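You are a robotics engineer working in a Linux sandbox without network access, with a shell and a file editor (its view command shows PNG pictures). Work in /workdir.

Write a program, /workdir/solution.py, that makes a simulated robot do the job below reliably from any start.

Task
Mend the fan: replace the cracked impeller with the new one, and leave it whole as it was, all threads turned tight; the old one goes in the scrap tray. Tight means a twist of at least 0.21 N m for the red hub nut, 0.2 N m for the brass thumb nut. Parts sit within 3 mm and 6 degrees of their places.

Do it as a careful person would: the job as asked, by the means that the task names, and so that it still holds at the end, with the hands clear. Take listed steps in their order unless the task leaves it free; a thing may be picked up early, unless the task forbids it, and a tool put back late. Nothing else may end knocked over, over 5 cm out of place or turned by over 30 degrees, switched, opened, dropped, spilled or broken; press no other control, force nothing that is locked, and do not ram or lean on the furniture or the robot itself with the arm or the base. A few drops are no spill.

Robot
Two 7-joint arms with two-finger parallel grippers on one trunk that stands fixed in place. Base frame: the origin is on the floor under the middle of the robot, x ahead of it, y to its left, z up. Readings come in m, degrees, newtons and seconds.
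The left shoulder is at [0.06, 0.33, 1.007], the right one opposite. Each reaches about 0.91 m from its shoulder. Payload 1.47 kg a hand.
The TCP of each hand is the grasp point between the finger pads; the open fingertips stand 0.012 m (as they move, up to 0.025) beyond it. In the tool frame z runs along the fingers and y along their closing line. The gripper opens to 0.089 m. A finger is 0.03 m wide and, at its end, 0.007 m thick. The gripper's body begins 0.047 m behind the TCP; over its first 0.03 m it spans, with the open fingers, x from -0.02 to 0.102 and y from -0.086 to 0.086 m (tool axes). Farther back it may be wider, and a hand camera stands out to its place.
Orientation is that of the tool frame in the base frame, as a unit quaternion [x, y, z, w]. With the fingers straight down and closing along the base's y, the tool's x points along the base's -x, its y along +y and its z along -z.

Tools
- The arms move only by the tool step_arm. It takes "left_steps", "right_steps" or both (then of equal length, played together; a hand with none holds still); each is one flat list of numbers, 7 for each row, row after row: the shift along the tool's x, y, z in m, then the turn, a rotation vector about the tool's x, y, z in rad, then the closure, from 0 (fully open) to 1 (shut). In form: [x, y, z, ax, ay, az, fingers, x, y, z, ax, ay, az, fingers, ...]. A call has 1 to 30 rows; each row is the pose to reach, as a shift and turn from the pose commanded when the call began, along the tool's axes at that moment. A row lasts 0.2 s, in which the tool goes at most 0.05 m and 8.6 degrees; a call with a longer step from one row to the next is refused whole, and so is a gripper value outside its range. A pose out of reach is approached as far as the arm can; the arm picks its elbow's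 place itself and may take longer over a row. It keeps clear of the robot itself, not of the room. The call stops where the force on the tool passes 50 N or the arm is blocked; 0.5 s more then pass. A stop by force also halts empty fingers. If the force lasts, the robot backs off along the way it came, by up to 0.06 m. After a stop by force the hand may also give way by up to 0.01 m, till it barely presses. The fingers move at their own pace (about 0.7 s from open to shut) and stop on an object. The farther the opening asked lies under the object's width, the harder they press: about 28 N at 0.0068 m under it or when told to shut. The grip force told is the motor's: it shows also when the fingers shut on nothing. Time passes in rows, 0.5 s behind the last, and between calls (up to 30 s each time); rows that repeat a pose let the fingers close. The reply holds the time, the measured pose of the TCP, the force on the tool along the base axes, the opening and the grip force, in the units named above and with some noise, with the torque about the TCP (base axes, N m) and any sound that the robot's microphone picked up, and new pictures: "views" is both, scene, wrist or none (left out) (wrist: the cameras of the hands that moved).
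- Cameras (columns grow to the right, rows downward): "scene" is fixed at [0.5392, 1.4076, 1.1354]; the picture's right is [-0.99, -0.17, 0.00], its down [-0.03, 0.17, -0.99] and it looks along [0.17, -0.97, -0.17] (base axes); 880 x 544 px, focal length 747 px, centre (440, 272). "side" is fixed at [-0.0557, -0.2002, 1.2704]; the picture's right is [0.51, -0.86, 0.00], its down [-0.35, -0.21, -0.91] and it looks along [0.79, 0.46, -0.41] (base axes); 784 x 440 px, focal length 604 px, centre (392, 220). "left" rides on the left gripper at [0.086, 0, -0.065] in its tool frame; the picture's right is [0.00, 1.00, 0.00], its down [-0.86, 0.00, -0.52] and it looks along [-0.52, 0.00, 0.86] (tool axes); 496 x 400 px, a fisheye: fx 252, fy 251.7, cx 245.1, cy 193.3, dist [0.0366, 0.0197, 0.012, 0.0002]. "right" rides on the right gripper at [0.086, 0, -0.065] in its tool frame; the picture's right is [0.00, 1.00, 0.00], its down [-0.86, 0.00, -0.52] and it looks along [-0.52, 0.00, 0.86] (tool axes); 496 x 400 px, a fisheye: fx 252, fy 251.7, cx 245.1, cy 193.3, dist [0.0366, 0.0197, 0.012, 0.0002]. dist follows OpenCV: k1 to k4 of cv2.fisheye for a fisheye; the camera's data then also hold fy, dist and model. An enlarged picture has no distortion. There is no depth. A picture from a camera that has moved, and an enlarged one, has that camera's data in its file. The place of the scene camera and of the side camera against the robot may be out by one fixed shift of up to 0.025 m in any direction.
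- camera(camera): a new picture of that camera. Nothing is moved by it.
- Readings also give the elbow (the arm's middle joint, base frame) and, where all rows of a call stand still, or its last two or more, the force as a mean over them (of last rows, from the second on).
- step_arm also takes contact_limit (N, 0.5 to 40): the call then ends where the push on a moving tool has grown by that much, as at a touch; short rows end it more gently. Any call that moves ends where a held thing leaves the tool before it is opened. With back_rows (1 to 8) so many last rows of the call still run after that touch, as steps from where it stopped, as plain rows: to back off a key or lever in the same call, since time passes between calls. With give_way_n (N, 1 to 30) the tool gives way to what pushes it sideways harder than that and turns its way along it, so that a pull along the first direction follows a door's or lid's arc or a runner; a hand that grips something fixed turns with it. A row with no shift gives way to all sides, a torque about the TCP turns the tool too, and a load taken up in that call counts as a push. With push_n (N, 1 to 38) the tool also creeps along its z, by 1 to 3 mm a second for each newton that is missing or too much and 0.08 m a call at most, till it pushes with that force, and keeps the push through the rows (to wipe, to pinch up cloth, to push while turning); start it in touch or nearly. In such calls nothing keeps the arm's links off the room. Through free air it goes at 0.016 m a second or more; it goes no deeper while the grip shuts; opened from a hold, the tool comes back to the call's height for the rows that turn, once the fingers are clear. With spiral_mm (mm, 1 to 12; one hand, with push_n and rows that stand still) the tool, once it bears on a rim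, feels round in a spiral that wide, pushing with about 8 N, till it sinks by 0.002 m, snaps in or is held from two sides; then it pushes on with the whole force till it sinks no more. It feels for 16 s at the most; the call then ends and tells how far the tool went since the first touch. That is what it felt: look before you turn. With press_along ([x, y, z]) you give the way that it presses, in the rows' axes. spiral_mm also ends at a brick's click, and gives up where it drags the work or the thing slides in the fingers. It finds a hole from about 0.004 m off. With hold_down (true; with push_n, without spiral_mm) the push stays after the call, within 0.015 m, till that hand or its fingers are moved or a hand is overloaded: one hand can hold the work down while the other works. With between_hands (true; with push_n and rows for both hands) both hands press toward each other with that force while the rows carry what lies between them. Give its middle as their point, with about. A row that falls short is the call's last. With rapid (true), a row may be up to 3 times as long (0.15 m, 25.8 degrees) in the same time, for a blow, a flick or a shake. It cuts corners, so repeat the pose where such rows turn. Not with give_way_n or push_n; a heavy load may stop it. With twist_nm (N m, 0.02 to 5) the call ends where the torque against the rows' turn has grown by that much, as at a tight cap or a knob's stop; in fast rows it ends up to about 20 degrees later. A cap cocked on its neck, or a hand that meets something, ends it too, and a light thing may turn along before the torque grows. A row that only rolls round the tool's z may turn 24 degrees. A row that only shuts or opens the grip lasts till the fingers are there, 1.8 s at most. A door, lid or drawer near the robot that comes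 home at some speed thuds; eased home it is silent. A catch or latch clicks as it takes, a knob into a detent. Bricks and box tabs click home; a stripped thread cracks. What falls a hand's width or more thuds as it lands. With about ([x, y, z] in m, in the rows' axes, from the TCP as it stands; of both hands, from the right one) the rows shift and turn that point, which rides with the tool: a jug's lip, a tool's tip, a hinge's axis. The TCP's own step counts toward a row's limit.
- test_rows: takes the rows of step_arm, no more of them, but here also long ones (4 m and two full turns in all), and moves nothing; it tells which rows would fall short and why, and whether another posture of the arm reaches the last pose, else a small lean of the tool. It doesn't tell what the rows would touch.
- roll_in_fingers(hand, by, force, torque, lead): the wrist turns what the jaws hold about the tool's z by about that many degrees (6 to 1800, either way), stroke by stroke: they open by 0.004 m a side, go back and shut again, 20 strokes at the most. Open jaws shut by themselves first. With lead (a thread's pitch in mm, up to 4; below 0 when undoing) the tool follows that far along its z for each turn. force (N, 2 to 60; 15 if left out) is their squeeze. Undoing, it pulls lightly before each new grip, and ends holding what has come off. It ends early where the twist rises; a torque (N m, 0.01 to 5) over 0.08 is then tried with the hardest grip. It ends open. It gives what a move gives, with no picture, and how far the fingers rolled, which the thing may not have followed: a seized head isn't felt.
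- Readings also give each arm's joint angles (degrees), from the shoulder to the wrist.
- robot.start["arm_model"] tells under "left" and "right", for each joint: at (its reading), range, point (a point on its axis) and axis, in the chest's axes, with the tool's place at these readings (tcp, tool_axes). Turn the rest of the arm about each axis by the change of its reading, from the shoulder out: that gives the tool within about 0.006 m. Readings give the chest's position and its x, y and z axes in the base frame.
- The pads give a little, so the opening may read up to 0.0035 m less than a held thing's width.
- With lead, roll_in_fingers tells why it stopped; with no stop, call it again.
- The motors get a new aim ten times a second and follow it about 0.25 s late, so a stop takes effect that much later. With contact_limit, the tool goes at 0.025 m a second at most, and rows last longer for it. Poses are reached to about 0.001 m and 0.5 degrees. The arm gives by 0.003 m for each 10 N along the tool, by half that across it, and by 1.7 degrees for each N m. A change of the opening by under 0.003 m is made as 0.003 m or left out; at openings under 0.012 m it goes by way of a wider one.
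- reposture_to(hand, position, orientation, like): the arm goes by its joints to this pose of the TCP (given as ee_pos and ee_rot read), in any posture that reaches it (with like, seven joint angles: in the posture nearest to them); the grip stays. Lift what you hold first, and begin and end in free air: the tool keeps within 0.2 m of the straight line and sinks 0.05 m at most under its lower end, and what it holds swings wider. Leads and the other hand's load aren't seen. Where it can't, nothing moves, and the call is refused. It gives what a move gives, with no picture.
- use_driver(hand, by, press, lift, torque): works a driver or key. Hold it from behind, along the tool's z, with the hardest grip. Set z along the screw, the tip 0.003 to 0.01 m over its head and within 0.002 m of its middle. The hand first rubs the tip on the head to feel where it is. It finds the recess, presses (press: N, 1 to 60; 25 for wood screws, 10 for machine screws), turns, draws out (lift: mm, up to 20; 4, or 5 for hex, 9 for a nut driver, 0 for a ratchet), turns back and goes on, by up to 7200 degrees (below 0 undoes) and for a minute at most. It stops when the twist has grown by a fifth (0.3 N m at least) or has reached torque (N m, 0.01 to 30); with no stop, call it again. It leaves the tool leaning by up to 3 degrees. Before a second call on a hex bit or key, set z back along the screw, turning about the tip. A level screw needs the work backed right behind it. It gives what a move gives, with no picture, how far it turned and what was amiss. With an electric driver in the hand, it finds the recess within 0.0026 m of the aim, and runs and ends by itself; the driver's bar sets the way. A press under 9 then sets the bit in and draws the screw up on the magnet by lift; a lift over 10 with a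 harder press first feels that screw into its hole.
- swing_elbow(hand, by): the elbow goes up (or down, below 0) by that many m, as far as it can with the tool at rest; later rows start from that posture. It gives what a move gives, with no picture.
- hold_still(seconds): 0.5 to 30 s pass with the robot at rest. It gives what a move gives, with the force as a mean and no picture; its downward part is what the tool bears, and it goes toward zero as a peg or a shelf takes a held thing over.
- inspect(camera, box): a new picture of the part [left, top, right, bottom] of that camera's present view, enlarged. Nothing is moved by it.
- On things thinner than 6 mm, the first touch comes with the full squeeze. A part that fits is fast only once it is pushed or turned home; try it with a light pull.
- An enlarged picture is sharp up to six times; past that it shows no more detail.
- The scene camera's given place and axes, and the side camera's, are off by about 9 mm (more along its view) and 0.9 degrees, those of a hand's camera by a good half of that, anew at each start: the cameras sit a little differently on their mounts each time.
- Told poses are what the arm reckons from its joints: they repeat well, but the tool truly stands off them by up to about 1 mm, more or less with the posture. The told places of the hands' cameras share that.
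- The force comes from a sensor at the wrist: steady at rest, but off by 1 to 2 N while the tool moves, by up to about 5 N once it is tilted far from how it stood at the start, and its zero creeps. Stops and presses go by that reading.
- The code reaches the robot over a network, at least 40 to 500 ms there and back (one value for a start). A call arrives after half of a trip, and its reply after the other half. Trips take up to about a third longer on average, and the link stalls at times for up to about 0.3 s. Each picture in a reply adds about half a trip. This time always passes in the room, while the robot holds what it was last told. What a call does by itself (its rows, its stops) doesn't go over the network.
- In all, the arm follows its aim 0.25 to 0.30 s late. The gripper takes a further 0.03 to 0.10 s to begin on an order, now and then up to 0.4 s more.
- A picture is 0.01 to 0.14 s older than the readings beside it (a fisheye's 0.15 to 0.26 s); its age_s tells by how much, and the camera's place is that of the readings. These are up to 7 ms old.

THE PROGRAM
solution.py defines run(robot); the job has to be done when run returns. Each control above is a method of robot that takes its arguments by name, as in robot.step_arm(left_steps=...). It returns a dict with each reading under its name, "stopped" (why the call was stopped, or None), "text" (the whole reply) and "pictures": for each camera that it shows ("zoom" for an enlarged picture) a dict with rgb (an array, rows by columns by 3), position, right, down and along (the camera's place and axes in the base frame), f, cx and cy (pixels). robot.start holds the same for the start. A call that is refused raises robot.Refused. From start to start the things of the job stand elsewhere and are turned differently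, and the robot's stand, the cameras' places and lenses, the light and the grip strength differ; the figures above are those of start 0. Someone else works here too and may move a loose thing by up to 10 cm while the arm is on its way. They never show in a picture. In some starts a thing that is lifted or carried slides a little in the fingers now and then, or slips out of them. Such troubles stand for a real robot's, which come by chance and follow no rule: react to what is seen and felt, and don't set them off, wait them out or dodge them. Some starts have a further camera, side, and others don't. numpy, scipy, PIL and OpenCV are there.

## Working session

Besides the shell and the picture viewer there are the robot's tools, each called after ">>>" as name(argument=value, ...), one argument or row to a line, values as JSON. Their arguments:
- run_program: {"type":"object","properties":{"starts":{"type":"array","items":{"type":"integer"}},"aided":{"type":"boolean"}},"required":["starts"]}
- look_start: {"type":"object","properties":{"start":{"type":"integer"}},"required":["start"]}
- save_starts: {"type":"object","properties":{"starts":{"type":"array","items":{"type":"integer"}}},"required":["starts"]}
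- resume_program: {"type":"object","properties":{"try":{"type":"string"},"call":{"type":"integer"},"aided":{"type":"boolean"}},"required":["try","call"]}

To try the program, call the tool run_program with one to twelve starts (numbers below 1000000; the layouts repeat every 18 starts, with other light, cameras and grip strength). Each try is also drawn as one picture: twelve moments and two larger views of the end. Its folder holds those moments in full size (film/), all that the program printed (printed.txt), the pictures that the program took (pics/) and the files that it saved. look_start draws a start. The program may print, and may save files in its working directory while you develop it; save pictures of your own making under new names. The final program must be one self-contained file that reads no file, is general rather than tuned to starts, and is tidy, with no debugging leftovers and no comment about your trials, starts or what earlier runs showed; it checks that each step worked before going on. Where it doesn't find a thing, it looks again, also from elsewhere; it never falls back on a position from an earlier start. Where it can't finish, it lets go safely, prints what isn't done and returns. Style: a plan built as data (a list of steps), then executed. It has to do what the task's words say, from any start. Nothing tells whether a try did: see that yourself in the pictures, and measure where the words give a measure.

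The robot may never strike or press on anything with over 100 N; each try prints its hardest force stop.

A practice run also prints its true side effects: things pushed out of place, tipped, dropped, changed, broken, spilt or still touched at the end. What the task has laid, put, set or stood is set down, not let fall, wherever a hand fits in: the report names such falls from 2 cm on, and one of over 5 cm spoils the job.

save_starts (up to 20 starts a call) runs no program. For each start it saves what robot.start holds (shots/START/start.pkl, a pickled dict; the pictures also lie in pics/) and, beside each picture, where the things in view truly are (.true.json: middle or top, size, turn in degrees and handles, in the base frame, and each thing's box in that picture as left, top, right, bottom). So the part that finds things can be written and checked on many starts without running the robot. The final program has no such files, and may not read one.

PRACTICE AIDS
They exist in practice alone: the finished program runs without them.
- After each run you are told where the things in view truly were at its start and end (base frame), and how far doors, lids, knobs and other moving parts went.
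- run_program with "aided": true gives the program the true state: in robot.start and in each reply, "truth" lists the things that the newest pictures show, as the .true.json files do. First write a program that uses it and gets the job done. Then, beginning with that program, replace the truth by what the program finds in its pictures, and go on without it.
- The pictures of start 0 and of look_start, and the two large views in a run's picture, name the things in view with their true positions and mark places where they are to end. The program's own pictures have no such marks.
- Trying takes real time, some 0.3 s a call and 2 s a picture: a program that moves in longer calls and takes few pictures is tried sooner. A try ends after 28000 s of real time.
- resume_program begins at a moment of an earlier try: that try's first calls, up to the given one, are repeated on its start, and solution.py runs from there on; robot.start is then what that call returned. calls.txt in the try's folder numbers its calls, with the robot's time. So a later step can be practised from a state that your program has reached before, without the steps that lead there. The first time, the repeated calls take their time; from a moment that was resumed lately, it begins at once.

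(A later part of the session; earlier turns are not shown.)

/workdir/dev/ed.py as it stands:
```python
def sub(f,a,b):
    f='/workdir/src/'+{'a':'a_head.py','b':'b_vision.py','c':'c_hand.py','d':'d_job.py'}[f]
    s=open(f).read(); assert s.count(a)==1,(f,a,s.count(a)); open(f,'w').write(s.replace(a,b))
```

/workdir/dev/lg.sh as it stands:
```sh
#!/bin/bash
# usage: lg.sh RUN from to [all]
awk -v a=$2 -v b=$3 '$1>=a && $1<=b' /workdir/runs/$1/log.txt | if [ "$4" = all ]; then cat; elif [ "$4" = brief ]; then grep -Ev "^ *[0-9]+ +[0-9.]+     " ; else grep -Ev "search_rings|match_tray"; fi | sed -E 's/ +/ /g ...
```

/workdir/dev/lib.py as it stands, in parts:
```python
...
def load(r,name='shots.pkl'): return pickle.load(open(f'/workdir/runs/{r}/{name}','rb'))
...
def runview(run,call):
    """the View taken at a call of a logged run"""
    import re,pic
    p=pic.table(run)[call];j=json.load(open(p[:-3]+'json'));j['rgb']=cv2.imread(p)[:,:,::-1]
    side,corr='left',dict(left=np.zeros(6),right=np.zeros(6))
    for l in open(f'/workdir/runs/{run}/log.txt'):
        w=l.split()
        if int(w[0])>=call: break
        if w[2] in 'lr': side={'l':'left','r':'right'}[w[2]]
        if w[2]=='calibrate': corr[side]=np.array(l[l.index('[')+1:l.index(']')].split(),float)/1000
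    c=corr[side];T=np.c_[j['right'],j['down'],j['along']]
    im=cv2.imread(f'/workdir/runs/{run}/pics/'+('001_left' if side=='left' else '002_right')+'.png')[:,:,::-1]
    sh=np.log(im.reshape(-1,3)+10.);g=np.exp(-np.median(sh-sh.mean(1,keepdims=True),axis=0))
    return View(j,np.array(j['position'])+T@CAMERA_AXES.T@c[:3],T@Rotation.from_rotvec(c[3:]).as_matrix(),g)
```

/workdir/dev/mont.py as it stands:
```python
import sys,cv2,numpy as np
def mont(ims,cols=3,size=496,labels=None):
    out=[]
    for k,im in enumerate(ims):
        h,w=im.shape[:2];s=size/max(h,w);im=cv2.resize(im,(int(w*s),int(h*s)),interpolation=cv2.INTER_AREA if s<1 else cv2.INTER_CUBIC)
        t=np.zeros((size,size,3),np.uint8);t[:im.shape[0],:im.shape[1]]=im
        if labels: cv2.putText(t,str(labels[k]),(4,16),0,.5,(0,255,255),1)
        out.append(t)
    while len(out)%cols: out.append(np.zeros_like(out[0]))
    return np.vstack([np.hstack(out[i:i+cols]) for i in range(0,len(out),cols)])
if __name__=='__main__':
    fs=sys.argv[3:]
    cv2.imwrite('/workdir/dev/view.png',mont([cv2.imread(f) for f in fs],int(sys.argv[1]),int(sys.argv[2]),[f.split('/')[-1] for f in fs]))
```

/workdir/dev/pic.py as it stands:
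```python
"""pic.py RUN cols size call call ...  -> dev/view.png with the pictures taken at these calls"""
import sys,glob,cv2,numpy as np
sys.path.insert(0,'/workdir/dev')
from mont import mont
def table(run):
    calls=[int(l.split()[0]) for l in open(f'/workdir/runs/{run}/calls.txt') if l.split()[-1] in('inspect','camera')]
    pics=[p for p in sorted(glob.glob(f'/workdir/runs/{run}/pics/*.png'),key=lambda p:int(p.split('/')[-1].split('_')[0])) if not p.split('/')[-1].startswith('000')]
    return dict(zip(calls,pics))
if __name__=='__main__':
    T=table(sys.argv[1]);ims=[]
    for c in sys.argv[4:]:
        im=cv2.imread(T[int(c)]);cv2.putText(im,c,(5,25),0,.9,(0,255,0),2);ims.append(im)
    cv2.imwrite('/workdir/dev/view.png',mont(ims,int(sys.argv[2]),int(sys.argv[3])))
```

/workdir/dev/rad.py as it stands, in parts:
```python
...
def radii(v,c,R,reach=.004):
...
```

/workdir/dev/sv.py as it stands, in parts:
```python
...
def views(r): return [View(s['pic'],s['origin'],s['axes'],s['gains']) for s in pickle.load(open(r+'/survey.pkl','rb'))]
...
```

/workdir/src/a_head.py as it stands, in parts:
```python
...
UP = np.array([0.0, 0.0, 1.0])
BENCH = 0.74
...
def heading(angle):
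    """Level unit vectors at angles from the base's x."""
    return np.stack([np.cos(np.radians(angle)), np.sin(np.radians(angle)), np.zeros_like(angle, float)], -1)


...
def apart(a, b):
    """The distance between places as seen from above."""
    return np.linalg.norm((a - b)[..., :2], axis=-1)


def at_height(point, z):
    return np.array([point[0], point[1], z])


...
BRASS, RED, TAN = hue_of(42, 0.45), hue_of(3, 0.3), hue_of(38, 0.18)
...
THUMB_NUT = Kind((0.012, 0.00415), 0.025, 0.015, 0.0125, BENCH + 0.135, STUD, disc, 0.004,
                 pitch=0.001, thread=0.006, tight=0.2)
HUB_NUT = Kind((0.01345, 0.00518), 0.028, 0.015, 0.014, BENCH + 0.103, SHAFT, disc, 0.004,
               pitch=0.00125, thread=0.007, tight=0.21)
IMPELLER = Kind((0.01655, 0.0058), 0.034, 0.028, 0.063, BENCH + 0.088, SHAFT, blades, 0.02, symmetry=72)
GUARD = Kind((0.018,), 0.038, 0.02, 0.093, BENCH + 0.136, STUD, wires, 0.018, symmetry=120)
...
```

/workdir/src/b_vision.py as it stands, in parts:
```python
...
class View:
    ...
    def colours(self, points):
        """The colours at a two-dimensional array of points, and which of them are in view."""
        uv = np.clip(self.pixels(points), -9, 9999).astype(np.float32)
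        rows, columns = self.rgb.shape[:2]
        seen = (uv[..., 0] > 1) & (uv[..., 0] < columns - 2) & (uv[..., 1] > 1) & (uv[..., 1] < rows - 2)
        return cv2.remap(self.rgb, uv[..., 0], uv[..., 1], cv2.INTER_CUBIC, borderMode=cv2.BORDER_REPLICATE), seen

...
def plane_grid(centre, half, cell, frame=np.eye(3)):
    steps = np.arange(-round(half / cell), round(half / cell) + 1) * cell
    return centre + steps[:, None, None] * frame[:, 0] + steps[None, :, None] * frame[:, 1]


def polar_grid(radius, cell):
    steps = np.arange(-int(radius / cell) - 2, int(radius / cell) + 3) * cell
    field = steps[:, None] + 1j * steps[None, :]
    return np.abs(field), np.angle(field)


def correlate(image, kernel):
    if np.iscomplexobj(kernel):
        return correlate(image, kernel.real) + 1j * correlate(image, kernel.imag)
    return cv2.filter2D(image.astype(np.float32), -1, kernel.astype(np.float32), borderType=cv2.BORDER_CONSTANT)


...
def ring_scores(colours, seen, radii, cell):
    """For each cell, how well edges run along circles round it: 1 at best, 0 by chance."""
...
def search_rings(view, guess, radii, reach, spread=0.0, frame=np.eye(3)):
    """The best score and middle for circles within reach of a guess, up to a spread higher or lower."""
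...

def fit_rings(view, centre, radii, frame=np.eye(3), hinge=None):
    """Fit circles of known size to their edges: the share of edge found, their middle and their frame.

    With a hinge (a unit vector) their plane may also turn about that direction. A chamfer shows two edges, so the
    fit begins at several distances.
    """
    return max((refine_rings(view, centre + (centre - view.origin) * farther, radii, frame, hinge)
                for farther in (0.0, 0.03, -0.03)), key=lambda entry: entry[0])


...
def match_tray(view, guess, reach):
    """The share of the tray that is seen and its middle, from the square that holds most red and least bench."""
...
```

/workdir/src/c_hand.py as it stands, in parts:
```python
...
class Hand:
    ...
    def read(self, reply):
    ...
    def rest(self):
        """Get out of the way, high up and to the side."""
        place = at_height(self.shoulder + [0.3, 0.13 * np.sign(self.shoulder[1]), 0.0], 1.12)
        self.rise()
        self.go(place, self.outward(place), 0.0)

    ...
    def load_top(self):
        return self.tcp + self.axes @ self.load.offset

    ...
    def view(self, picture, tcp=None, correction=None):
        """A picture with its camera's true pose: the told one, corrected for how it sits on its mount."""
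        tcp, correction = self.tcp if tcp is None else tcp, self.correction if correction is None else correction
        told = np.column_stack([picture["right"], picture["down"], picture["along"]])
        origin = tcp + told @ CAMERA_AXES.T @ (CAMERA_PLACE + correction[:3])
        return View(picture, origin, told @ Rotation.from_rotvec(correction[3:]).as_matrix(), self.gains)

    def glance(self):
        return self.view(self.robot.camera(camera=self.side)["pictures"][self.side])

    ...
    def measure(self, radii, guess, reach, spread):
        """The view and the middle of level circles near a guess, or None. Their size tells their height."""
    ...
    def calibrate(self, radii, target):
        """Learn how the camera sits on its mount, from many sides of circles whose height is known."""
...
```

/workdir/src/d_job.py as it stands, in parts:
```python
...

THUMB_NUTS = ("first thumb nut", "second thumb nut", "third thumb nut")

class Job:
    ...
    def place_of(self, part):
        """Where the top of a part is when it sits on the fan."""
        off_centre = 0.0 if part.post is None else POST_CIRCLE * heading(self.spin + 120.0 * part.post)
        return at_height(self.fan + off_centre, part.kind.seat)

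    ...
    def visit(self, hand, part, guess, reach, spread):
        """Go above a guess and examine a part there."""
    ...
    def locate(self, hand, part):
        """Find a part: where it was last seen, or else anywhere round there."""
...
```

```bash
cd /workdir/dev; cat > ev1.py <<'EOF'
from lib import *
import re,pic,collections
K={'thumb nut':(THUMB_NUT,BRASS),'hub nut':(HUB_NUT,RED),'cracked':(IMPELLER,TAN),'new':(IMPELLER,white)}
def ringscore(v,c,r):
    cell=max(min(r/12,0.0003),0.00015)
    g=plane_grid(c,r*1.0+8*cell,cell);s=ring_scores(*v.colours(g),(r,),cell);m=len(g)//2
    return s[m-1:m+2,m-1:m+2].max()
out=collections.defaultdict(list)
for run in sorted(p.split('/')[-1] for p in glob.glob('/workdir/runs/01[56]*')):
    L=open(f'/workdir/runs/{run}/log.txt').read().split('\n')
    for i,l in enumerate(L):
        if ' examine ' in l and ' True ' in l and 'fit_rings' in L[i-1]:
            k=[k for k in K if k in l.split('True')[0]]
            if not k: continue
            kind,paint=K[k[0]];call=int(l.split()[0])
            fl=L[i-1];call=int(fl.split()[0]);c=np.array(fl[fl.index('[')+1:fl.index(']')].split(),float);share=float(fl.split()[3])
            sc=float(L[i-2].split()[3]) if 'search' in L[i-2] else -1
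            v=runview(run,call)
            rs=[ringscore(v,c,r) for r in kind.rings]
            rr=np.linspace(kind.rings[1]+.0015,kind.rings[0]-.0015,5)
            P=c+rr[:,None,None]*heading(np.arange(0,360,10.))[None]
            col,_=v.colours(P);pm=paint(col).mean()
            out[k[0]].append((sc,share,*rs,pm,run,call))
for k,o in out.items():
    A=np.array([x[:5] for x in o]);print(k,len(o),'min',A.min(0),'p5',np.percentile(A,5,axis=0),'med',np.median(A,0))
    for j in range(5):
        for x in sorted(o,key=lambda x:x[j])[:2]: print('   ',j,np.round(x[:5],2),x[5:])
EOF
python3 ev1.py
```

```text
new 46 min [0.42   0.63   0.1985 0.1404 0.5628] p5 [0.5225 0.7675 0.4625 0.3456 0.6341] med [0.905  0.88   0.7931 0.812  0.8687]
    0 [0.42 0.88 0.5  0.32 0.56] ('015_start4', 304)
    0 [0.5  0.84 0.51 0.25 0.63] ('015_start5', 263)
    1 [0.56 0.63 0.48 0.49 0.64] ('015_start12', 324)
    1 [0.74 0.75 0.68 0.44 0.87] ('016_start0', 314)
    2 [0.8  0.83 0.2  0.6  0.8 ] ('016_start0', 294)
    2 [0.51 0.76 0.39 0.14 0.63] ('015_start0', 311)
    3 [0.51 0.76 0.39 0.14 0.63] ('015_start0', 311)
    3 [0.5  0.84 0.51 0.25 0.63] ('015_start5', 263)
    4 [0.42 0.88 0.5  0.32 0.56] ('015_start4', 304)
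    4 [0.5  0.84 0.51 0.25 0.63] ('015_start5', 263)
thumb nut 251 min [0.48   0.69   0.0198 0.3051 0.    ] p5 [0.7    0.76   0.4934 0.5133 0.188 ] med [0.92   0.98   0.8202 0.7767 0.9999]
    0 [0.48 0.72 0.02 0.86 0.2 ] ('016_start8', 117)
    0 [0.53 0.69 0.08 0.92 0.17] ('016_start8', 126)
    1 [0.53 0.69 0.08 0.92 0.17] ('016_start8', 126)
    1 [0.81 0.7  0.77 0.54 1.  ] ('016_start0', 69)
    2 [0.48 0.72 0.02 0.86 0.2 ] ('016_start8', 117)
    2 [0.53 0.69 0.08 0.92 0.17] ('016_start8', 126)
    3 [0.93 0.98 0.31 0.31 0.77] ('015_start0', 121)
    3 [0.96 1.   0.47 0.33 0.88] ('016_start0', 84)
    4 [0.94 1.   0.95 0.96 0.  ] ('016_start6', 46)
    4 [0.96 1.   0.91 0.78 0.  ] ('016_start6', 83)
hub nut 73 min [0.77   0.68   0.4495 0.3219 0.7945] p5 [0.786  0.742  0.5148 0.5749 0.9175] med [0.93   0.92   0.7761 0.8586 1.    ]
    0 [0.77 0.68 0.66 0.58 1.  ] ('015_start12', 213)
    0 [0.77 0.75 0.46 0.4  1.  ] ('016_start12', 212)
    1 [0.77 0.68 0.66 0.58 1.  ] ('015_start12', 213)
    1 [0.84 0.69 0.62 0.8  0.96] ('016_start0', 356)
    2 [0.79 0.81 0.45 0.32 1.  ] ('016_start0', 198)
    2 [0.77 0.75 0.46 0.4  1.  ] ('016_start12', 212)
    3 [0.79 0.81 0.45 0.32 1.  ] ('016_start0', 198)
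    3 [0.77 0.75 0.46 0.4  1.  ] ('016_start12', 212)
    4 [0.93 0.94 0.84 0.9  0.79] ('016_start6', 290)
    4 [0.87 0.94 0.69 0.84 0.82] ('015_start4', 346)
cracked 55 min [0.49   0.69   0.2936 0.203  0.8638] p5 [0.56   0.76   0.3672 0.2633 0.8683] med [0.8    0.87   0.8104 0.7695 0.9999]
    0 [0.49 0.85 0.45 0.4  0.87] ('015_start4', 233)
    0 [0.56 0.84 0.38 0.27 0.87] ('015_start0', 219)
    1 [0.68 0.69 0.44 0.24 0.94] ('015_start0', 215)
    1 [0.76 0.74 0.8  0.51 0.95] ('016_start12', 227)
    2 [0.56 0.78 0.29 0.2  0.87] ('016_start0', 218)
    2 [0.58 0.87 0.31 0.31 0.87] ('016_start12', 231)
    3 [0.56 0.78 0.29 0.2  0.87] ('016_start0', 218)
    3 [0.71 0.81 0.35 0.24 0.94] ('016_start0', 214)
    4 [0.62 0.81 0.6  0.43 0.86] ('016_start2', 233)
    4 [0.61 0.87 0.61 0.45 0.87] ('016_start1', 230)
```

```bash
cd /workdir/dev; python3 pic.py 016_start6 4 320 46 83 ; cp view.png v1.png; python3 pic.py 015_start4 4 320 304 233; cp view.png v2.png; python3 pic.py 016_start0 4 320 294 218; python3 - <<'EOF'
import cv2,numpy as np
a=[cv2.imread(f) for f in('v1.png','v2.png','view.png')]
a=[x[:,:640] for x in a]
cv2.imwrite('view.png',np.vstack([np.hstack(a[:2]),np.hstack([a[2],a[2]*0])]))
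EOF
```

```text
(no output)
```

View /workdir/dev/view.png

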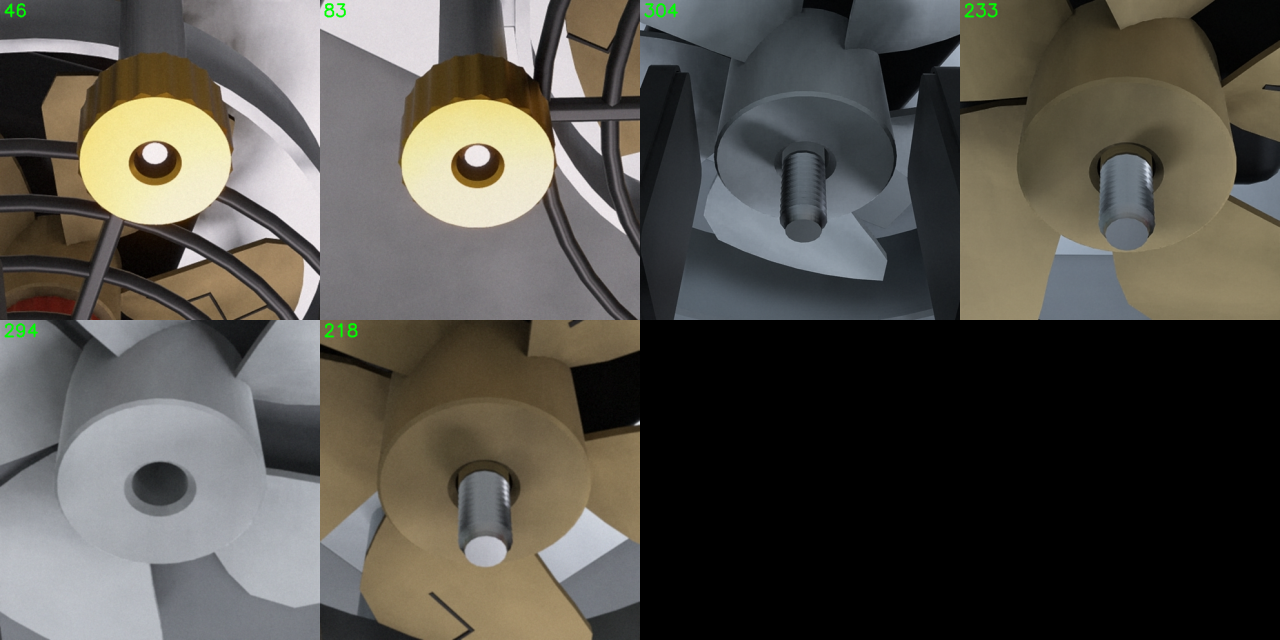

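```bash
cd /workdir/dev; grep -h -B1 "sight_mark" ../runs/01[56]*/log.txt | grep fit_rings | awk '{print $4}' | sort -n | head -8 | tr '\n' ' '; echo; grep -h -B2 "sight_mark" ../runs/01[56]*/log.txt | grep search_rings | awk '{print $4}' | sort -n | head -8| tr '\n' ' '; echo; grep -h search_rings ../runs/01[56]*/log.txt | awk '$4<0.5{print $4}' | sort -n | tr '\n' ' '; echo; grep -h fit_rings ../runs/01[56]*/log.txt | awk '$4<0.66{print $4}' | sort -n | tr '\n' ' '; echo;  grep -h fit_guard ../runs/01[56]*/log.txt | awk '{print $4}' | sort -n | tr '\n' ' '; echo; grep -h check_load ../runs/016*/log.txt | cut -c1-210 | head -30
```

```text
0.79 0.80 0.81 0.81 0.85 0.87 0.87 0.88 
0.75 0.76 0.76 0.76 0.77 0.77 0.78 0.79 
0.03 0.06 0.07 0.09 0.12 0.13 0.16 0.18 0.19 0.19 0.25 0.25 0.25 0.26 0.26 0.26 0.26 0.27 0.28 0.29 0.29 0.29 0.29 0.29 0.29 0.29 0.30 0.30 0.30 0.31 0.31 0.32 0.32 0.32 0.32 0.32 0.32 0.33 0.33 0.33 0.33 0.34 0.34 0.34 0.34 0.34 0.34 0.34 0.34 0.34 0.35 0.35 0.35 0.35 0.35 0.35 0.35 0.36 0.36 0.36 0.37 0.37 0.39 0.42 0.46 0.48 0.49 
0.63 
0.34 0.39 0.41 0.42 0.42 0.43 0.44 0.45 0.45 0.49 0.49 0.50 0.50 0.50 0.50 0.51 0.51 0.51 0.51 0.52 0.52 0.53 0.53 0.53 0.53 0.53 0.54 0.54 0.54 0.55 0.55 0.55 0.56 0.56 0.56 0.57 0.57 0.57 0.57 0.57 0.57 0.57 0.58 0.58 0.58 0.58 0.58 0.58 0.58 0.58 0.58 0.59 0.59 0.59 0.59 0.60 0.60 0.60 0.60 0.60 0.60 0.61 0.61 0.61 0.61 0.61 0.61 0.62 0.62 0.62 0.62 0.62 0.62 0.62 0.62 0.62 0.62 0.62 0.63 0.63 0.63 0.63 0.63 0.63 0.63 0.63 0.64 0.64 0.64 0.64 0.64 0.64 0.64 0.64 0.64 0.68 0.71 0.72 0.72 0.72 0.72 0.72 0.72 0.72 0.72 0.73 0.73 0.73 0.73 0.73 0.74 0.74 0.74 0.74 0.74 0.74 0.75 0.76 0.76 0.76 0.76 0.76 0.77 0.77 0.77 0.77 0.77 0.77 0.77 0.77 0.77 0.78 0.78 0.78 0.78 0.78 0.78 0.78 0.78 0.78 0.78 0.78 0.79 0.79 0.79 0.79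 0.79 0.79 0.79 0.80 0.80 0.80 0.80 0.81 0.81 0.81 0.81 0.81 0.81 0.81 0.82 0.82 0.82 0.82 0.82 0.82 0.83 0.83 0.83 0.83 0.83 0.83 0.83 0.83 0.84 0.84 0.85 0.86 0.86 0.91 
  76  157.0 check_load True [ 0.0011 -0.      0.0108] lean -0.3 spin -153.1 [0.56   0.1392 0.9298] | brass thumb nut [0.56, 0.139] top 0.93 yaw 150.0 tilt 0
 113  258.4 check_load True [ 0.0007 -0.      0.0117] lean -0.3 spin 215.1 [0.6855 0.1088 0.9289] | brass thumb nut [0.685, 0.109] top 0.929 yaw -164.0 tilt 0
 150  351.6 check_load True [0.0001 0.0001 0.0117] lean 0.2 spin -139.3 [0.5352 0.4403 0.9288] | brass thumb nut [0.535, 0.44] top 0.929 yaw 3.0 tilt 1
 167  382.0 check_load True [-0.     -0.0002  0.0116] lean -0.3 spin 60.0 [0.6149 0.545  0.9289] | fan guard [0.616, 0.553] top 0.928 yaw -10.0 tilt 0
 206  482.0 check_load True [ 0.0003 -0.      0.0121] lean -0.3 spin 206.1 [0.5953 0.1196 0.9288] | red hub nut [0.595, 0.119] top 0.928 yaw 156.0 tilt 0
 226  514.4 check_load True [ 0.     -0.      0.0118] lean 0.0 spin 31.9 [ 0.5757 -0.1213  0.9288] | cracked impeller [0.577, -0.12] top 0.929 yaw -87.0 tilt 0
 275  586.5 check_load True [ 0.0004 -0.0005  0.0158] lean 18.1 spin -27.2 [ 0.7763 -0.0488  0.925 ] | cracked impeller [0.778, -0.048] top 0.924 yaw -86.0 tilt 0
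 304  631.5 check_load True [-0.0001 -0.      0.0117] lean -0.1 spin 9.5 [0.6669 0.3003 0.9271] | new impeller [0.667, 0.3] top 0.928 yaw -73.0 tilt 0
 331  676.7 check_load True [ 0.0006 -0.      0.0111] lean -0.2 spin -154.2 [0.6683 0.3012 0.9283] | red hub nut [0.668, 0.301] top 0.928 yaw -126.0 tilt 0
 393  799.8 check_load True [ 0.0001 -0.0001  0.0107] lean 0.1 spin 59.5 [0.668  0.3013 0.9291] | fan guard [0.672, 0.308] top 0.93 yaw -33.0 tilt 0
 418  837.8 check_load True [ 0.0002 -0.0001  0.0117] lean -0.3 spin -153.3 [0.7289 0.3587 0.9289] | brass thumb nut [0.729, 0.358] top 0.929 yaw -120.0 tilt 1
 476  956.5 check_load True [ 0.0002 -0.      0.0116] lean -0.3 spin -144.9 [0.5865 0.3269 0.9286] | brass thumb nut [0.586, 0.326] top 0.928 yaw -114.0 tilt 0
 528 1066.7 check_load True [ 0.0007 -0.0001  0.0122] lean -0.4 spin -139.3 [0.6862 0.2193 0.9278] | brass thumb nut [0.686, 0.219] top 0.928 yaw -108.0 tilt 1
  89  191.9 check_load True [0.0006 0.     0.0114] lean 0.1 spin -131.6 [0.5354 0.3556 0.9289] | brass thumb nut [0.536, 0.356] top 0.929 yaw -119.0 tilt 0
 126  296.6 check_load True [0.0005 0.0001 0.0114] lean 0.1 spin -138.1 [0.5442 0.4295 0.9284] | brass thumb nut [0.544, 0.429] top 0.928 yaw -134.0 tilt 0
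 163  399.1 check_load True [ 0.0004 -0.      0.0118] lean -0.1 spin -125.4 [0.572  0.5002 0.9282] | brass thumb nut [0.572, 0.5] top 0.928 yaw -130.0 tilt 0
 180  433.6 check_load True [-0.0002 -0.0002  0.0128] lean -0.1 spin 60.1 [0.7057 0.4301 0.9273] | fan guard [0.708, 0.438] top 0.928 yaw -20.0 tilt 1
 218  535.3 check_load True [0.0001 0.     0.0119] lean -0.2 spin -143.2 [0.4948 0.3201 0.9278] | red hub nut [0.495, 0.32] top 0.928 yaw -51.0 tilt 0
 238  572.0 check_load True [-0.0006  0.0001  0.0119] lean 0.3 spin -12.4 [ 0.5487 -0.0348  0.9271] | cracked impeller [0.549, -0.035] top 0.928 yaw -135.0 tilt 0
 287  653.7 check_load True [-0.0001  0.0002  0.0116] lean -0.1 spin 6.2 [ 0.7193 -0.1476  0.9294] | cracked impeller [0.719, -0.147] top 0.928 yaw -125.0 tilt 0
 316  706.9 check_load True [0.0004 0.0001 0.0119] lean 1.7 spin 19.0 [0.6281 0.1811 0.9275] | new impeller [0.629, 0.182] top 0.928 yaw -75.0 tilt 0
 343  754.6 check_load True [ 0.0007 -0.      0.0116] lean 0.2 spin -143.0 [0.6284 0.1813 0.9283] | red hub nut [0.628, 0.182] top 0.928 yaw -172.0 tilt 0
 405  885.3 check_load True [ 0.0002 -0.      0.012 ] lean -0.0 spin 60.1 [0.6278 0.1813 0.9281] | fan guard [0.633, 0.188] top 0.928 yaw -45.0 tilt 0
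 430  927.4 check_load True [ 0.0005 -0.0001  0.0112] lean -0.1 spin -131.5 [0.7096 0.1655 0.9282] | brass thumb nut [0.709, 0.166] top 0.928 yaw -164.0 tilt 1
 483 1044.8 check_load True [ 0.0006 -0.      0.0116] lean -0.2 spin -138.1 [0.6019 0.2618 0.9288] | brass thumb nut [0.602, 0.262] top 0.929 yaw -151.0 tilt 0
 535 1161.8 check_load True [ 0.0004 -0.      0.0125] lean 0.1 spin -125.8 [0.5712 0.1195 0.9279] | brass thumb nut [0.571, 0.12] top 0.927 yaw -173.0 tilt 0
  90  169.4 check_load True [ 0.0014 -0.      0.0114] lean -0.2 spin -118.9 [0.5264 0.2757 0.9282] | brass thumb nut [0.526, 0.275] top 0.928 yaw -100.0 tilt 0
 127  266.1 check_load True [-0.0002  0.      0.0116] lean -0.0 spin -121.4 [0.5549 0.3458 0.9283] | brass thumb nut [0.555, 0.345] top 0.928 yaw -113.0 tilt 0
 164  360.8 check_load True [0.0004 0.     0.0117] lean -0.3 spin -110.8 [0.5112 0.4007 0.9286] | brass thumb nut [0.511, 0.4] top 0.928 yaw -92.0 tilt 0
 181  390.5 check_load True [ 0.0003 -0.0001  0.0121] lean 0.1 spin 60.1 [0.7109 0.3297 0.9275] | fan guard [0.715, 0.336] top 0.928 yaw -30.0 tilt 0
```

```bash
cd /workdir/dev; for f in ../runs/01[56]*/log.txt; do awk -v f=$f '{ if (pend && ($3=="check_load"||$3=="examine"||$3=="calibrate"||$3=="sight_mark")) {print substr(f,9,11), pc, ps, $3,$4,$5,$6,$7; pend=0} if ($3=="search_rings" && $4<0.45) {pend=1; pc=$1; ps=$4} }' $f; done | cut -c1-90 | awk '{k=$4" "($4=="examine"?$5" "$6" "$7" "$8:""); a[k]=a[k]" "$3"@"$1":"$2} END{for(k in a) print k, "::", substr(a[k],1,420)}'
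```

```text
examine collar False guess [0.6191 ::  0.35@015_start12:334 0.34@015_start12:375 0.34@015_start12:449
examine collar False guess [0.6011 ::  0.29@015_start12:330 0.29@015_start12:367 0.30@015_start12:404 0.30@015_start12:441
examine collar False guess [0.5331 ::  0.36@015_start12:358 0.32@015_start12:371 0.37@015_start12:395 0.32@015_start12:408 0.39@015_start12:432 0.34@015_start12:445 0.36@015_start12:469
examine collar False guess [0.6551 ::  0.34@015_start12:447
examine collar False guess [0.5411 ::  0.32@015_start12:360 0.31@015_start12:397 0.33@015_start12:434 0.32@015_start12:471
examine collar False guess [0.6571 ::  0.32@015_start12:336 0.35@015_start12:344 0.33@015_start12:373 0.35@015_start12:383 0.33@015_start12:412 0.34@015_start12:420 0.35@015_start12:457
examine cracked impeller False guess ::  0.09@016_start9/:262 0.06@016_start9/:269
examine new impeller False guess ::  0.16@015_start4/:266 0.19@015_start4/:278
examine collar False guess [0.4451 ::  0.26@015_start12:342 0.29@015_start12:346 0.31@015_start12:379 0.32@015_start12:381 0.29@015_start12:416 0.30@015_start12:418 0.29@015_start12:453 0.33@015_start12:455
examine third thumb nut False ::  0.03@016_start2/:525 0.07@016_start2/:531
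examine collar False guess [0.6151 ::  0.35@015_start12:362 0.34@015_start12:399 0.35@015_start12:436 0.34@015_start12:473
examine collar False guess [0.4471 ::  0.25@015_start12:350 0.26@015_start12:352 0.25@015_start12:387 0.27@015_start12:389 0.29@015_start12:424 0.26@015_start12:426 0.25@015_start12:461 0.26@015_start12:463
examine second thumb nut False ::  0.18@016_start8/:120 0.19@016_start8/:129 0.13@016_start8/:138 0.12@016_start8/:147
examine new impeller True guess ::  0.42@015_start4/:304
examine collar False guess [0.5231 ::  0.29@015_start12:338 0.28@015_start12:410
examine first thumb nut False ::  0.37@015_start0/:390
examine collar False guess [0.5251 ::  0.35@015_start12:354 0.36@015_start12:391 0.34@015_start12:428 0.34@015_start12:465
```

```bash
cd /workdir/dev; cat > edit1.py <<'EOF'
from ed import sub
sub('b','''def pattern_matches(view, part, guess, reach, cell=0.002):
    """The places within reach of a guess that look most like the top of a part, each with a score and a phase."""
    kind = part.kind
    grid = plane_grid(guess - kind.depth * UP, reach + kind.radius + 0.02, cell)
    colours, seen = view.colours(grid)
    paint = part.paint(colours)
    window, pattern = kind.pattern(*polar_grid(kind.radius + 0.02, cell))
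    weights = window / window.sum()
    pattern = pattern - np.sum(pattern * weights)
    spread = np.maximum(correlate(paint ** 2, weights) - correlate(paint, weights) ** 2, 0) + 0.03 ** 2
    match = correlate(paint, pattern * weights) / np.sqrt(spread * np.sum(np.abs(pattern) ** 2 * weights))
    scores = np.abs(match) if np.iscomplexobj(match) else match
    scores = scores * (correlate(seen, weights) > 0.7) * (apart(grid, guess) <= reach)
    peaks = np.argwhere((scores == maximum_filter(scores, int(0.03 / cell))) & (scores > 0.2))
    found = [(scores[i, j], grid[i, j] + kind.depth * UP, np.angle(match[i, j], deg=True)) for i, j in peaks]
    return sorted(found, key=lambda entry: -entry[0])
''','''def rises(view, guess, spread):
    """Heights over and under a guess, so close together that a thing has the right size at one of them."""
    steps = int(np.ceil(spread / (0.025 * (view.origin[2] - guess[2]))))
    return np.linspace(-spread, spread, 2 * steps + 1)


def pattern_matches(view, part, guess, reach, spread=0.0, cell=0.002):
    """The places within reach of a guess that look most like the top of a part, each with a score and a phase."""
    kind, found = part.kind, []
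    window, pattern = kind.pattern(*polar_grid(kind.radius + 0.02, cell))
    weights = window / window.sum()
    pattern = pattern - np.sum(pattern * weights)
    for rise in rises(view, guess, spread):
        grid = plane_grid(guess + (rise - kind.depth) * UP, reach + kind.radius + 0.02, cell)
        colours, seen = view.colours(grid)
        paint = part.paint(colours)
        variance = np.maximum(correlate(paint ** 2, weights) - correlate(paint, weights) ** 2, 0) + 0.03 ** 2
        match = correlate(paint, pattern * weights) / np.sqrt(variance * np.sum(np.abs(pattern) ** 2 * weights))
        scores = np.abs(match) if np.iscomplexobj(match) else match
        scores = scores * (correlate(seen, weights) > 0.7) * (apart(grid, guess) <= reach)
        peaks = np.argwhere((scores == maximum_filter(scores, int(0.03 / cell))) & (scores > 0.2))
        found += [(scores[i, j], grid[i, j] + kind.depth * UP, np.angle(match[i, j], deg=True)) for i, j in peaks]
    return sorted(found, key=lambda entry: -entry[0])
''')
sub('b','''    steps = int(np.ceil(spread / (0.025 * (view.origin[2] - guess[2]))))
    found = []
    for rise in np.linspace(-spread, spread, 2 * steps + 1):
''','''    found = []
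    for rise in rises(view, guess, spread):
''')
sub('a','''CAMERA_AXES = np.array([[0.0, -0.8562, -0.5167], [1.0, 0.0, 0.0], [0.0, -0.5167, 0.8562]])
''','''CAMERA_AXES = np.array([[0.0, -0.8562, -0.5167], [1.0, 0.0, 0.0], [0.0, -0.5167, 0.8562]])
CAMERA_DOUBT = 0.024            # how far a camera may be from its told place
''')
sub('a','''    spot: Optional[np.ndarray] = None   # where it is to wait on the bench
''','''    spot: Optional[np.ndarray] = None   # where it is to wait on the bench
    fallen: bool = False                # it has slipped out of the fingers and has not been seen since
''')
sub('c','''            part, part.top = self.load.part, self.load_top()
            self.load = None
''','''            part = self.load.part
            part.top, part.fallen, self.load = self.load_top(), True, None
''')
sub('c','''            if score < 0.4:
                return None
''','''            if score < 0.45 / np.sqrt(len(radii)):
                return None
''')
sub('c','''        return (view, centre) if share > 0.3 else None
''','''        outermost, _ = search_rings(view, centre, radii[:1], 0.0005)
        return (view, centre) if share > 0.55 and outermost > 0.15 else None
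''')
sub('c','spread if self.calibrated else max(spread, 0.012))','spread if self.calibrated else CAMERA_DOUBT)')
sub('c','self.measure(radii, guess, 0.02, 0.012)','self.measure(radii, guess, 0.02, CAMERA_DOUBT)')
sub('d','''                matches = [match for rise in (-0.006, 0.0, 0.006)
                           for match in pattern_matches(view, part, guess + rise * UP, reach, 0.001)]
                if not matches:
                    return False
                guess = max(matches, key=lambda match: match[0])[1]
''','''                matches = pattern_matches(view, part, guess, reach, 0.012 if hand.calibrated else CAMERA_DOUBT, 0.001)
                if not matches:
                    return False
                guess = matches[0][1]
''')
sub('d','''            guards, impellers = ([match for view in views
                                  for match in pattern_matches(view, part, np.array([0.6, view.origin[1], z]), 0.3)]
                                 for part, z in ((self.guard, GUARD.seat), (self.new, BENCH + IMPELLER.height)))
            trays = [match_tray(view, np.array([0.62, view.origin[1] - 0.05, 0.0]), 0.3) for view in views]
''','''                ahead = np.array([0.6, view.origin[1], BENCH + IMPELLER.height])
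                guards += pattern_matches(view, self.guard, at_height(ahead, GUARD.seat), 0.3, CAMERA_DOUBT)
                impellers += pattern_matches(view, self.new, ahead, 0.3)
                trays.append(match_tray(view, ahead + [0.02, -0.05, 0.0], 0.3))
''')
sub('d','''        views = []
        for x, lean''','''        views, guards, impellers, trays = [], [], [], []
        for x, lean''')
sub('d','''                views.append(self.left.glance())
''','''                view = self.left.glance()
                views.append(view)
''')
sub('d','''        self.left.calibrate(THUMB_NUT.rings, at_height(nearest, THUMB_NUT.seat))
        self.fan_known = False
''','''        self.left.calibrate(THUMB_NUT.rings, at_height(nearest, THUMB_NUT.seat))
        for part in self.parts.values():
            if part.mounted:
                part.top = self.place_of(part)
        self.fan_known = False
''')
sub('d','''    def settle_fan(self, centre, spin):''','''    def find_fallen(self, hand, part):
        """Find a part that has slipped out of the fingers: back on its pin, or wherever else it came to lie."""
        kind, home, slipped_at = part.kind, self.place_of(part), part.top
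        part.mounted = bool(apart(slipped_at, home) < 0.03
                            and self.visit(hand, part, home + kind.thread * UP, 0.012, 0.008)
                            and apart(part.top, home) < 0.004)
        if not part.mounted:
            if part.top is slipped_at:
                part.top = at_height(slipped_at, BENCH + kind.height)
            self.locate(hand, part)
        part.fallen = False

    def settle_fan(self, centre, spin):''')
sub('d','''        """After a trouble: put down what is held, open the fingers and get clear."""
''','''        """After a trouble: put down what is held, open the fingers, get clear and look for what has fallen."""
''')
sub('d','''            hand.rise()
        self.right.rest()

    # The steps''','''            hand.rise()
        self.right.rest()
        for part in self.parts.values():
            if part.fallen:
                self.find_fallen(self.left, part)

    # The steps''')
sub('d','if turn > 20 and hand.twist - zero >','if hand.twist - zero >')
EOF
python3 edit1.py; grep -n "def tighten" -A32 ../src/d_job.py | sed -n 14,30p; cat sv2.py | head -40
```

```text
422-                break
423-        else:
424-            raise Trouble(f"the {part.name} does not run down its thread")
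425-        hand.regrip(kind, 90, z)
426-        for turn in range(0, 180, 3):
427-            hand.roll(3, 0.0)
428-            borne = max(borne, hand.twist - zero)
429-            if hand.twist - zero > kind.tight + np.interp(turn, (60, 180), (0.08, 0.02)):
430-                break
431-        hand.release(kind)
432-        hand.rise()
433-        if borne < kind.tight + 0.02:
434-            raise Trouble(f"the {part.name} bears only {borne:.2f} N m")
435-        print(f"The {part.name} bears {borne:.2f} N m.")
436-
437-    def push_fan_back(self):
438-        for _ in range(3):
from sv import *
ims=[]
G=Part('g',GUARD,dark_wire);N=Part('n',IMPELLER,white)
src=open('/workdir/src/b_vision.py').read()
exec(src[src.index('def bare_bench'):].replace("    bare &= grid","    print(np.round(edge[np.abs(grid[:,0,0]-lines.max()-.02)<.05]*1000).astype(int),round(lines.max(),3),foremost)\n    bare &= grid"))
for r in runs:
    V=views(r)
    best=lambda p,z:max([m for v in V for m in pattern_matches(v,p,np.array([.6,v.origin[1],z]),.3)[:1]],key=lambda m:m[0])[1]
    fan,new=best(G,.876),best(N,.768)
    grid,bare=bare_bench(V,fan,min(fan[0]-.095,new[0]-.017))
    k=np.argmin([np.abs(grid[...,1]-v.origin[1]) for v in V],0)
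    im=bgr(np.choose(k[...,None],[v.colours(grid)[0] for v in V]));im[bare,1]=np.minimum(im[bare,1].astype(int)+0,255);im[bare,0]=255
    ims.append(im[::-1,::-1][30:190].copy())
cv2.imwrite('view.png',np.vstack([np.hstack([cv2.resize(i,None,fx=2.1,fy=2.1) for i in (ims+[ims[0]*0]*2)[k:k+4]]) for k in(0,4,8)]))
```

```bash
cd /workdir/dev; N=$(grep -m1 "STEP ('tighten', 'hub" ../runs/016_start1/log.txt | awk '{print $1}'); W=150 ./lg.sh 016_start1 $N $((N+52)) | cut -c1-150
```

```text
 350 764.4 fit_rings 0.92 [0.6276 0.1818 0.8509]
 350 764.4 examine hub nut True guess [0.6275 0.1817 0.85 ] -> [0.6276 0.1818 0.8509] spin -157.7 | red hub nut [0.627, 0.182] top 0.85 yaw -177.0 til
 350 764.4 STEP ('tighten', 'hub nut')
 351 766.4 l 2 [0.6277 0.1813 0.8621] yaw -14.7 lean 0.0 J7 -6.3 w 0.0384 F [0.3, 0.4, -0.3] Tz 0.0 
 352 769.7 l 9 [0.6277 0.1813 0.8553] yaw 132.9 lean -0.3 J7 130.3 w 0.0275 F [1.1, 0.9, -0.1] Tz 0.03 
 353 773.0 l 12 [0.6277 0.1819 0.8544] yaw 210.9 lean -0.1 J7 -131.9 w 0.0275 F [0.5, 1.1, -0.4] Tz -0.01 {'twist_nm': 0.15} 
 354 777.5 l 14 [0.6273 0.1818 0.8553] yaw 123.9 lean 0.1 J7 122.0 w 0.0273 F [-1.2, 1.0, 1.1] Tz 0.02 
 355 780.9 l 12 [0.6272 0.1818 0.8543] yaw 201.6 lean -0.0 J7 -140.3 w 0.0273 F [1.0, 0.5, -0.4] Tz -0.02 {'twist_nm': 0.15} 
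 356 785.4 l 14 [0.6274 0.1815 0.8552] yaw 123.1 lean -0.1 J7 121.5 w 0.0275 F [-0.2, 0.6, 1.4] Tz 0.02 
 357 788.9 l 12 [0.6275 0.182 0.8541] yaw 200.7 lean -0.0 J7 -140.9 w 0.0275 F [0.2, 0.6, 2.4] Tz 0.03 {'twist_nm': 0.15} 
 358 793.4 l 14 [0.6276 0.1814 0.8544] yaw 123.0 lean -0.3 J7 121.4 w 0.0275 F [2.4, -0.7, -0.3] Tz 0.02 
 359 796.8 l 12 [0.6278 0.182 0.8535] yaw 200.7 lean -0.1 J7 -140.8 w 0.0275 F [0.3, 0.8, -0.3] Tz 0.05 {'twist_nm': 0.15} 
 360 801.3 l 14 [0.6271 0.1818 0.8547] yaw 122.9 lean -0.1 J7 121.4 w 0.0273 F [-1.6, 0.1, -0.2] Tz 0.0 
 361 804.6 l 12 [0.6271 0.1817 0.8536] yaw 200.6 lean -0.1 J7 -140.8 w 0.0273 F [0.2, 0.9, -0.4] Tz -0.01 {'twist_nm': 0.15} 
 362 809.4 l 14 [0.627 0.1821 0.855 ] yaw 122.8 lean -0.1 J7 121.3 w 0.0279 F [-1.6, 1.5, -0.3] Tz 0.02 
 363 812.7 l 12 [0.627 0.1816 0.8539] yaw 200.0 lean -0.1 J7 -141.2 w 0.0279 F [-1.5, 0.3, -0.4] Tz 0.0 {'twist_nm': 0.15} 
 364 817.4 l 15 [0.6272 0.1816 0.8552] yaw 122.8 lean -0.2 J7 121.5 w 0.0273 F [0.4, -0.3, -0.4] Tz 0.02 
 365 820.7 l 12 [0.6274 0.1818 0.8541] yaw 200.7 lean -0.0 J7 -140.5 w 0.0273 F [0.9, 0.4, -0.5] Tz -0.03 {'twist_nm': 0.15} 
 366 825.5 l 14 [0.6275 0.1813 0.8548] yaw 122.4 lean -0.2 J7 121.2 w 0.0279 F [1.9, -0.6, -0.4] Tz -0.01 
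 367 828.3 l 12 [0.6276 0.1815 0.8544] yaw -78.2 lean 0.1 J7 -64.7 w 0.0273 F [1.9, -0.5, -0.4] Tz -0.22 {'twist_nm': 0.15} stopped in row 10 : TWIST
 368 828.3 fit_rings 0.88 [0.6276 0.1815 0.8437]
 368 828.3 examine hub nut True guess [0.6275 0.1817 0.843 ] -> [0.6274 0.1823 0.843 ] spin -157.7 | red hub nut [0.627, 0.182] top 0.843 yaw 174.0 ti
 369 832.5 l 9 [0.6274 0.1816 0.8553] yaw 77.4 lean -0.1 J7 80.0 w 0.0275 F [-1.2, 0.5, 1.5] Tz 0.02 
 370 833.7 l 1 [0.6275 0.182 0.8552] yaw 74.2 lean 0.0 J7 77.0 w 0.0275 F [1.4, 0.5, -0.4] Tz 0.06 
 371 834.8 l 1 [0.6274 0.1816 0.8552] yaw 71.6 lean -0.1 J7 74.8 w 0.0273 F [1.1, 0.2, -0.5] Tz 0.19 
 372 835.9 l 1 [0.6275 0.1819 0.8552] yaw 68.8 lean -0.1 J7 72.2 w 0.0273 F [0.7, 0.3, -0.5] Tz 0.33 
 373 837.0 l 1 [0.6277 0.1823 0.855 ] yaw 65.9 lean -0.1 J7 69.5 w 0.0273 F [-0.4, 0.7, 0.5] Tz 0.43 
 374 838.2 l 1 [0.6275 0.1817 0.8551] yaw 62.8 lean 0.1 J7 66.7 w 0.0275 F [0.5, 0.7, -0.3] Tz 0.33 
 375 839.4 l 1 [0.6277 0.1819 0.8551] yaw 60.0 lean 0.1 J7 64.1 w 0.0275 F [-0.1, 0.7, 0.2] Tz 0.32 
 376 840.5 l 1 [0.6276 0.1818 0.8551] yaw 56.9 lean 0.2 J7 61.3 w 0.0279 F [-0.1, 0.5, -0.3] Tz 0.28 
 377 841.6 l 1 [0.6276 0.1818 0.855 ] yaw 53.6 lean 0.1 J7 58.3 w 0.0279 F [0.1, 0.5, -0.3] Tz 0.23 
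 378 842.7 l 1 [0.6277 0.1819 0.855 ] yaw 50.6 lean 0.2 J7 55.5 w 0.0279 F [-0.4, 0.3, 0.4] Tz 0.19 
 379 843.8 l 1 [0.6279 0.182 0.855 ] yaw 47.5 lean 0.2 J7 52.8 w 0.0275 F [1.1, 0.3, -0.5] Tz 0.15 
 380 844.9 l 1 [0.6274 0.1815 0.855 ] yaw 44.5 lean 0.3 J7 50.1 w 0.0275 F [1.8, 1.0, -0.5] Tz 0.07 
 381 846.1 l 1 [0.6271 0.1813 0.855 ] yaw 41.6 lean 0.0 J7 47.2 w 0.0273 F [0.1, 0.2, -0.2] Tz 0.16 
 382 847.2 l 1 [0.6276 0.1817 0.855 ] yaw 38.9 lean -0.0 J7 44.6 w 0.0273 F [0.0, -0.2, -0.4] Tz 0.32 
 383 848.5 l 1 [0.6275 0.1817 0.8549] yaw 38.3 lean -0.0 J7 44.1 w 0.0384 F [0.3, 0.3, -0.6] Tz -0.01 
 384 850.3 l 4 [0.6271 0.1826 0.9401] yaw 38.3 lean -0.0 J7 46.1 w 0.0384 F [0.1, 0.3, -0.8] Tz -0.02 
 384 850.3 STEP ('put_on', 'guard')
 385 853.1 l 9 [0.7097 0.1642 0.9396] yaw -14.5 lean -0.1 J7 -3.9 w 0.0384 F [0.2, 0.4, -0.6] Tz -0.01 
 386 853.1 fit_rings 0.97 [0.7109 0.1645 0.8745]
 386 853.1 sight_mark ((0.002,), 0.872) [0.71 0.1648 0.875 ] -> [0.7093 0.1649 0.872 ]
 387 855.7 l 5 [0.6009 0.2606 0.9398] yaw -7.2 lean 0.0 J7 -4.1 w 0.0384 F [0.4, 0.4, -0.6] Tz 0.0 
 388 855.7 fit_rings 1.00 [0.6018 0.2613 0.8735]
 388 855.7 sight_mark ((0.002,), 0.872) [0.6011 0.2613 0.875 ] -> [0.6008 0.2614 0.872 ]
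 389 858.4 l 5 [0.5728 0.1191 0.9398] yaw -22.3 lean 0.2 J7 -2.4 w 0.0384 F [0.1, 0.4, -0.5] Tz -0.01 
 390 858.4 fit_rings 1.00 [0.5727 0.1185 0.874 ]
 390 858.4 sight_mark ((0.002,), 0.872) [0.572 0.1188 0.875 ] -> [0.5715 0.119 0.872 ]
 390 858.4 settle_fan [0.6272 0.1817 0.74 ] -11.620808500824168
 391 861.8 l 10 [0.6658 0.4245 0.9798] yaw 8.9 lean -0.4 J7 -7.5 w 0.0504 F [-0.1, 0.3, -0.5] Tz -0.01 
 392 861.8 fit_guard 0.82 [0.7053 0.4306 0.7596]
 392 861.8 examine guard True guess [0.7057 0.4303 0.76 ] -> [0.7053 0.4306 0.7596] spin 70.6 | fan guard [0.708, 0.438] top 0.76 yaw -19.0 tilt 0
 393 864.4 l 3 [0.7057 0.4294 0.9404] yaw 10.6 lean 0.3 J7 -5.8 w 0.0504 F [0.4, 0.5, -0.5] Tz -0.01 
 394 866.3 l 5 [0.7048 0.4305 0.8015] yaw 10.4 lean 0.2 J7 -8.1 w 0.0504 F [0.2, 0.4, -0.7] Tz 0.0 
 395 866.3 fit_guard 0.58 [0.7052 0.4304 0.7599]
 395 866.3 examine guard True guess [0.7053 0.4306 0.7596] -> [0.7052 0.4304 0.7599] spin 70.8 | fan guard [0.708, 0.438] top 0.76 yaw -19.0 tilt 0
 396 868.3 l 2 [0.7056 0.4307 0.7899] yaw 10.4 lean 0.2 J7 -8.3 w 0.0504 F [0.3, 0.6, -0.6] Tz -0.01 
 397 870.9 l 8 [0.7054 0.4302 0.7723] yaw 10.4 lean 0.0 J7 -8.1 w 0.0504 F [0.3, 0.5, -0.5] Tz 0.0 {'cl': 5} 
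 398 872.7 l 1 [0.7055 0.4302 0.7725] yaw 10.6 lean 0.0 J7 -8.1 w 0.0372 F [-0.2, 0.6, 1.8] Tz 0.0 
 399 874.9 l 6 [0.7053 0.4307 0.7757] yaw 10.6 lean 0.3 J7 -8.4 w 0.0372 F [0.2, 0.6, -1.8] Tz 0.0 {'cl': 4} 
 400 878.5 l 13 [0.7057 0.4298 0.8204] yaw 10.6 lean 0.1 J7 -7.2 w 0.0372 F [0.2, 0.6, -1.9] Tz -0.01 {'cl': 6} 
 401 880.2 l 4 [0.7052 0.4306 0.9409] yaw 10.6 lean 0.4 J7 -5.5 w 0.0372 F [0.2, 0.5, -1.7] Tz 0.0 
 402 882.9 l 8 [0.5442 0.2035 0.9402] yaw -14.7 lean -0.2 J7 -2.1 w 0.0372 F [0.2, 0.5, -1.8] Tz -0.01 
```

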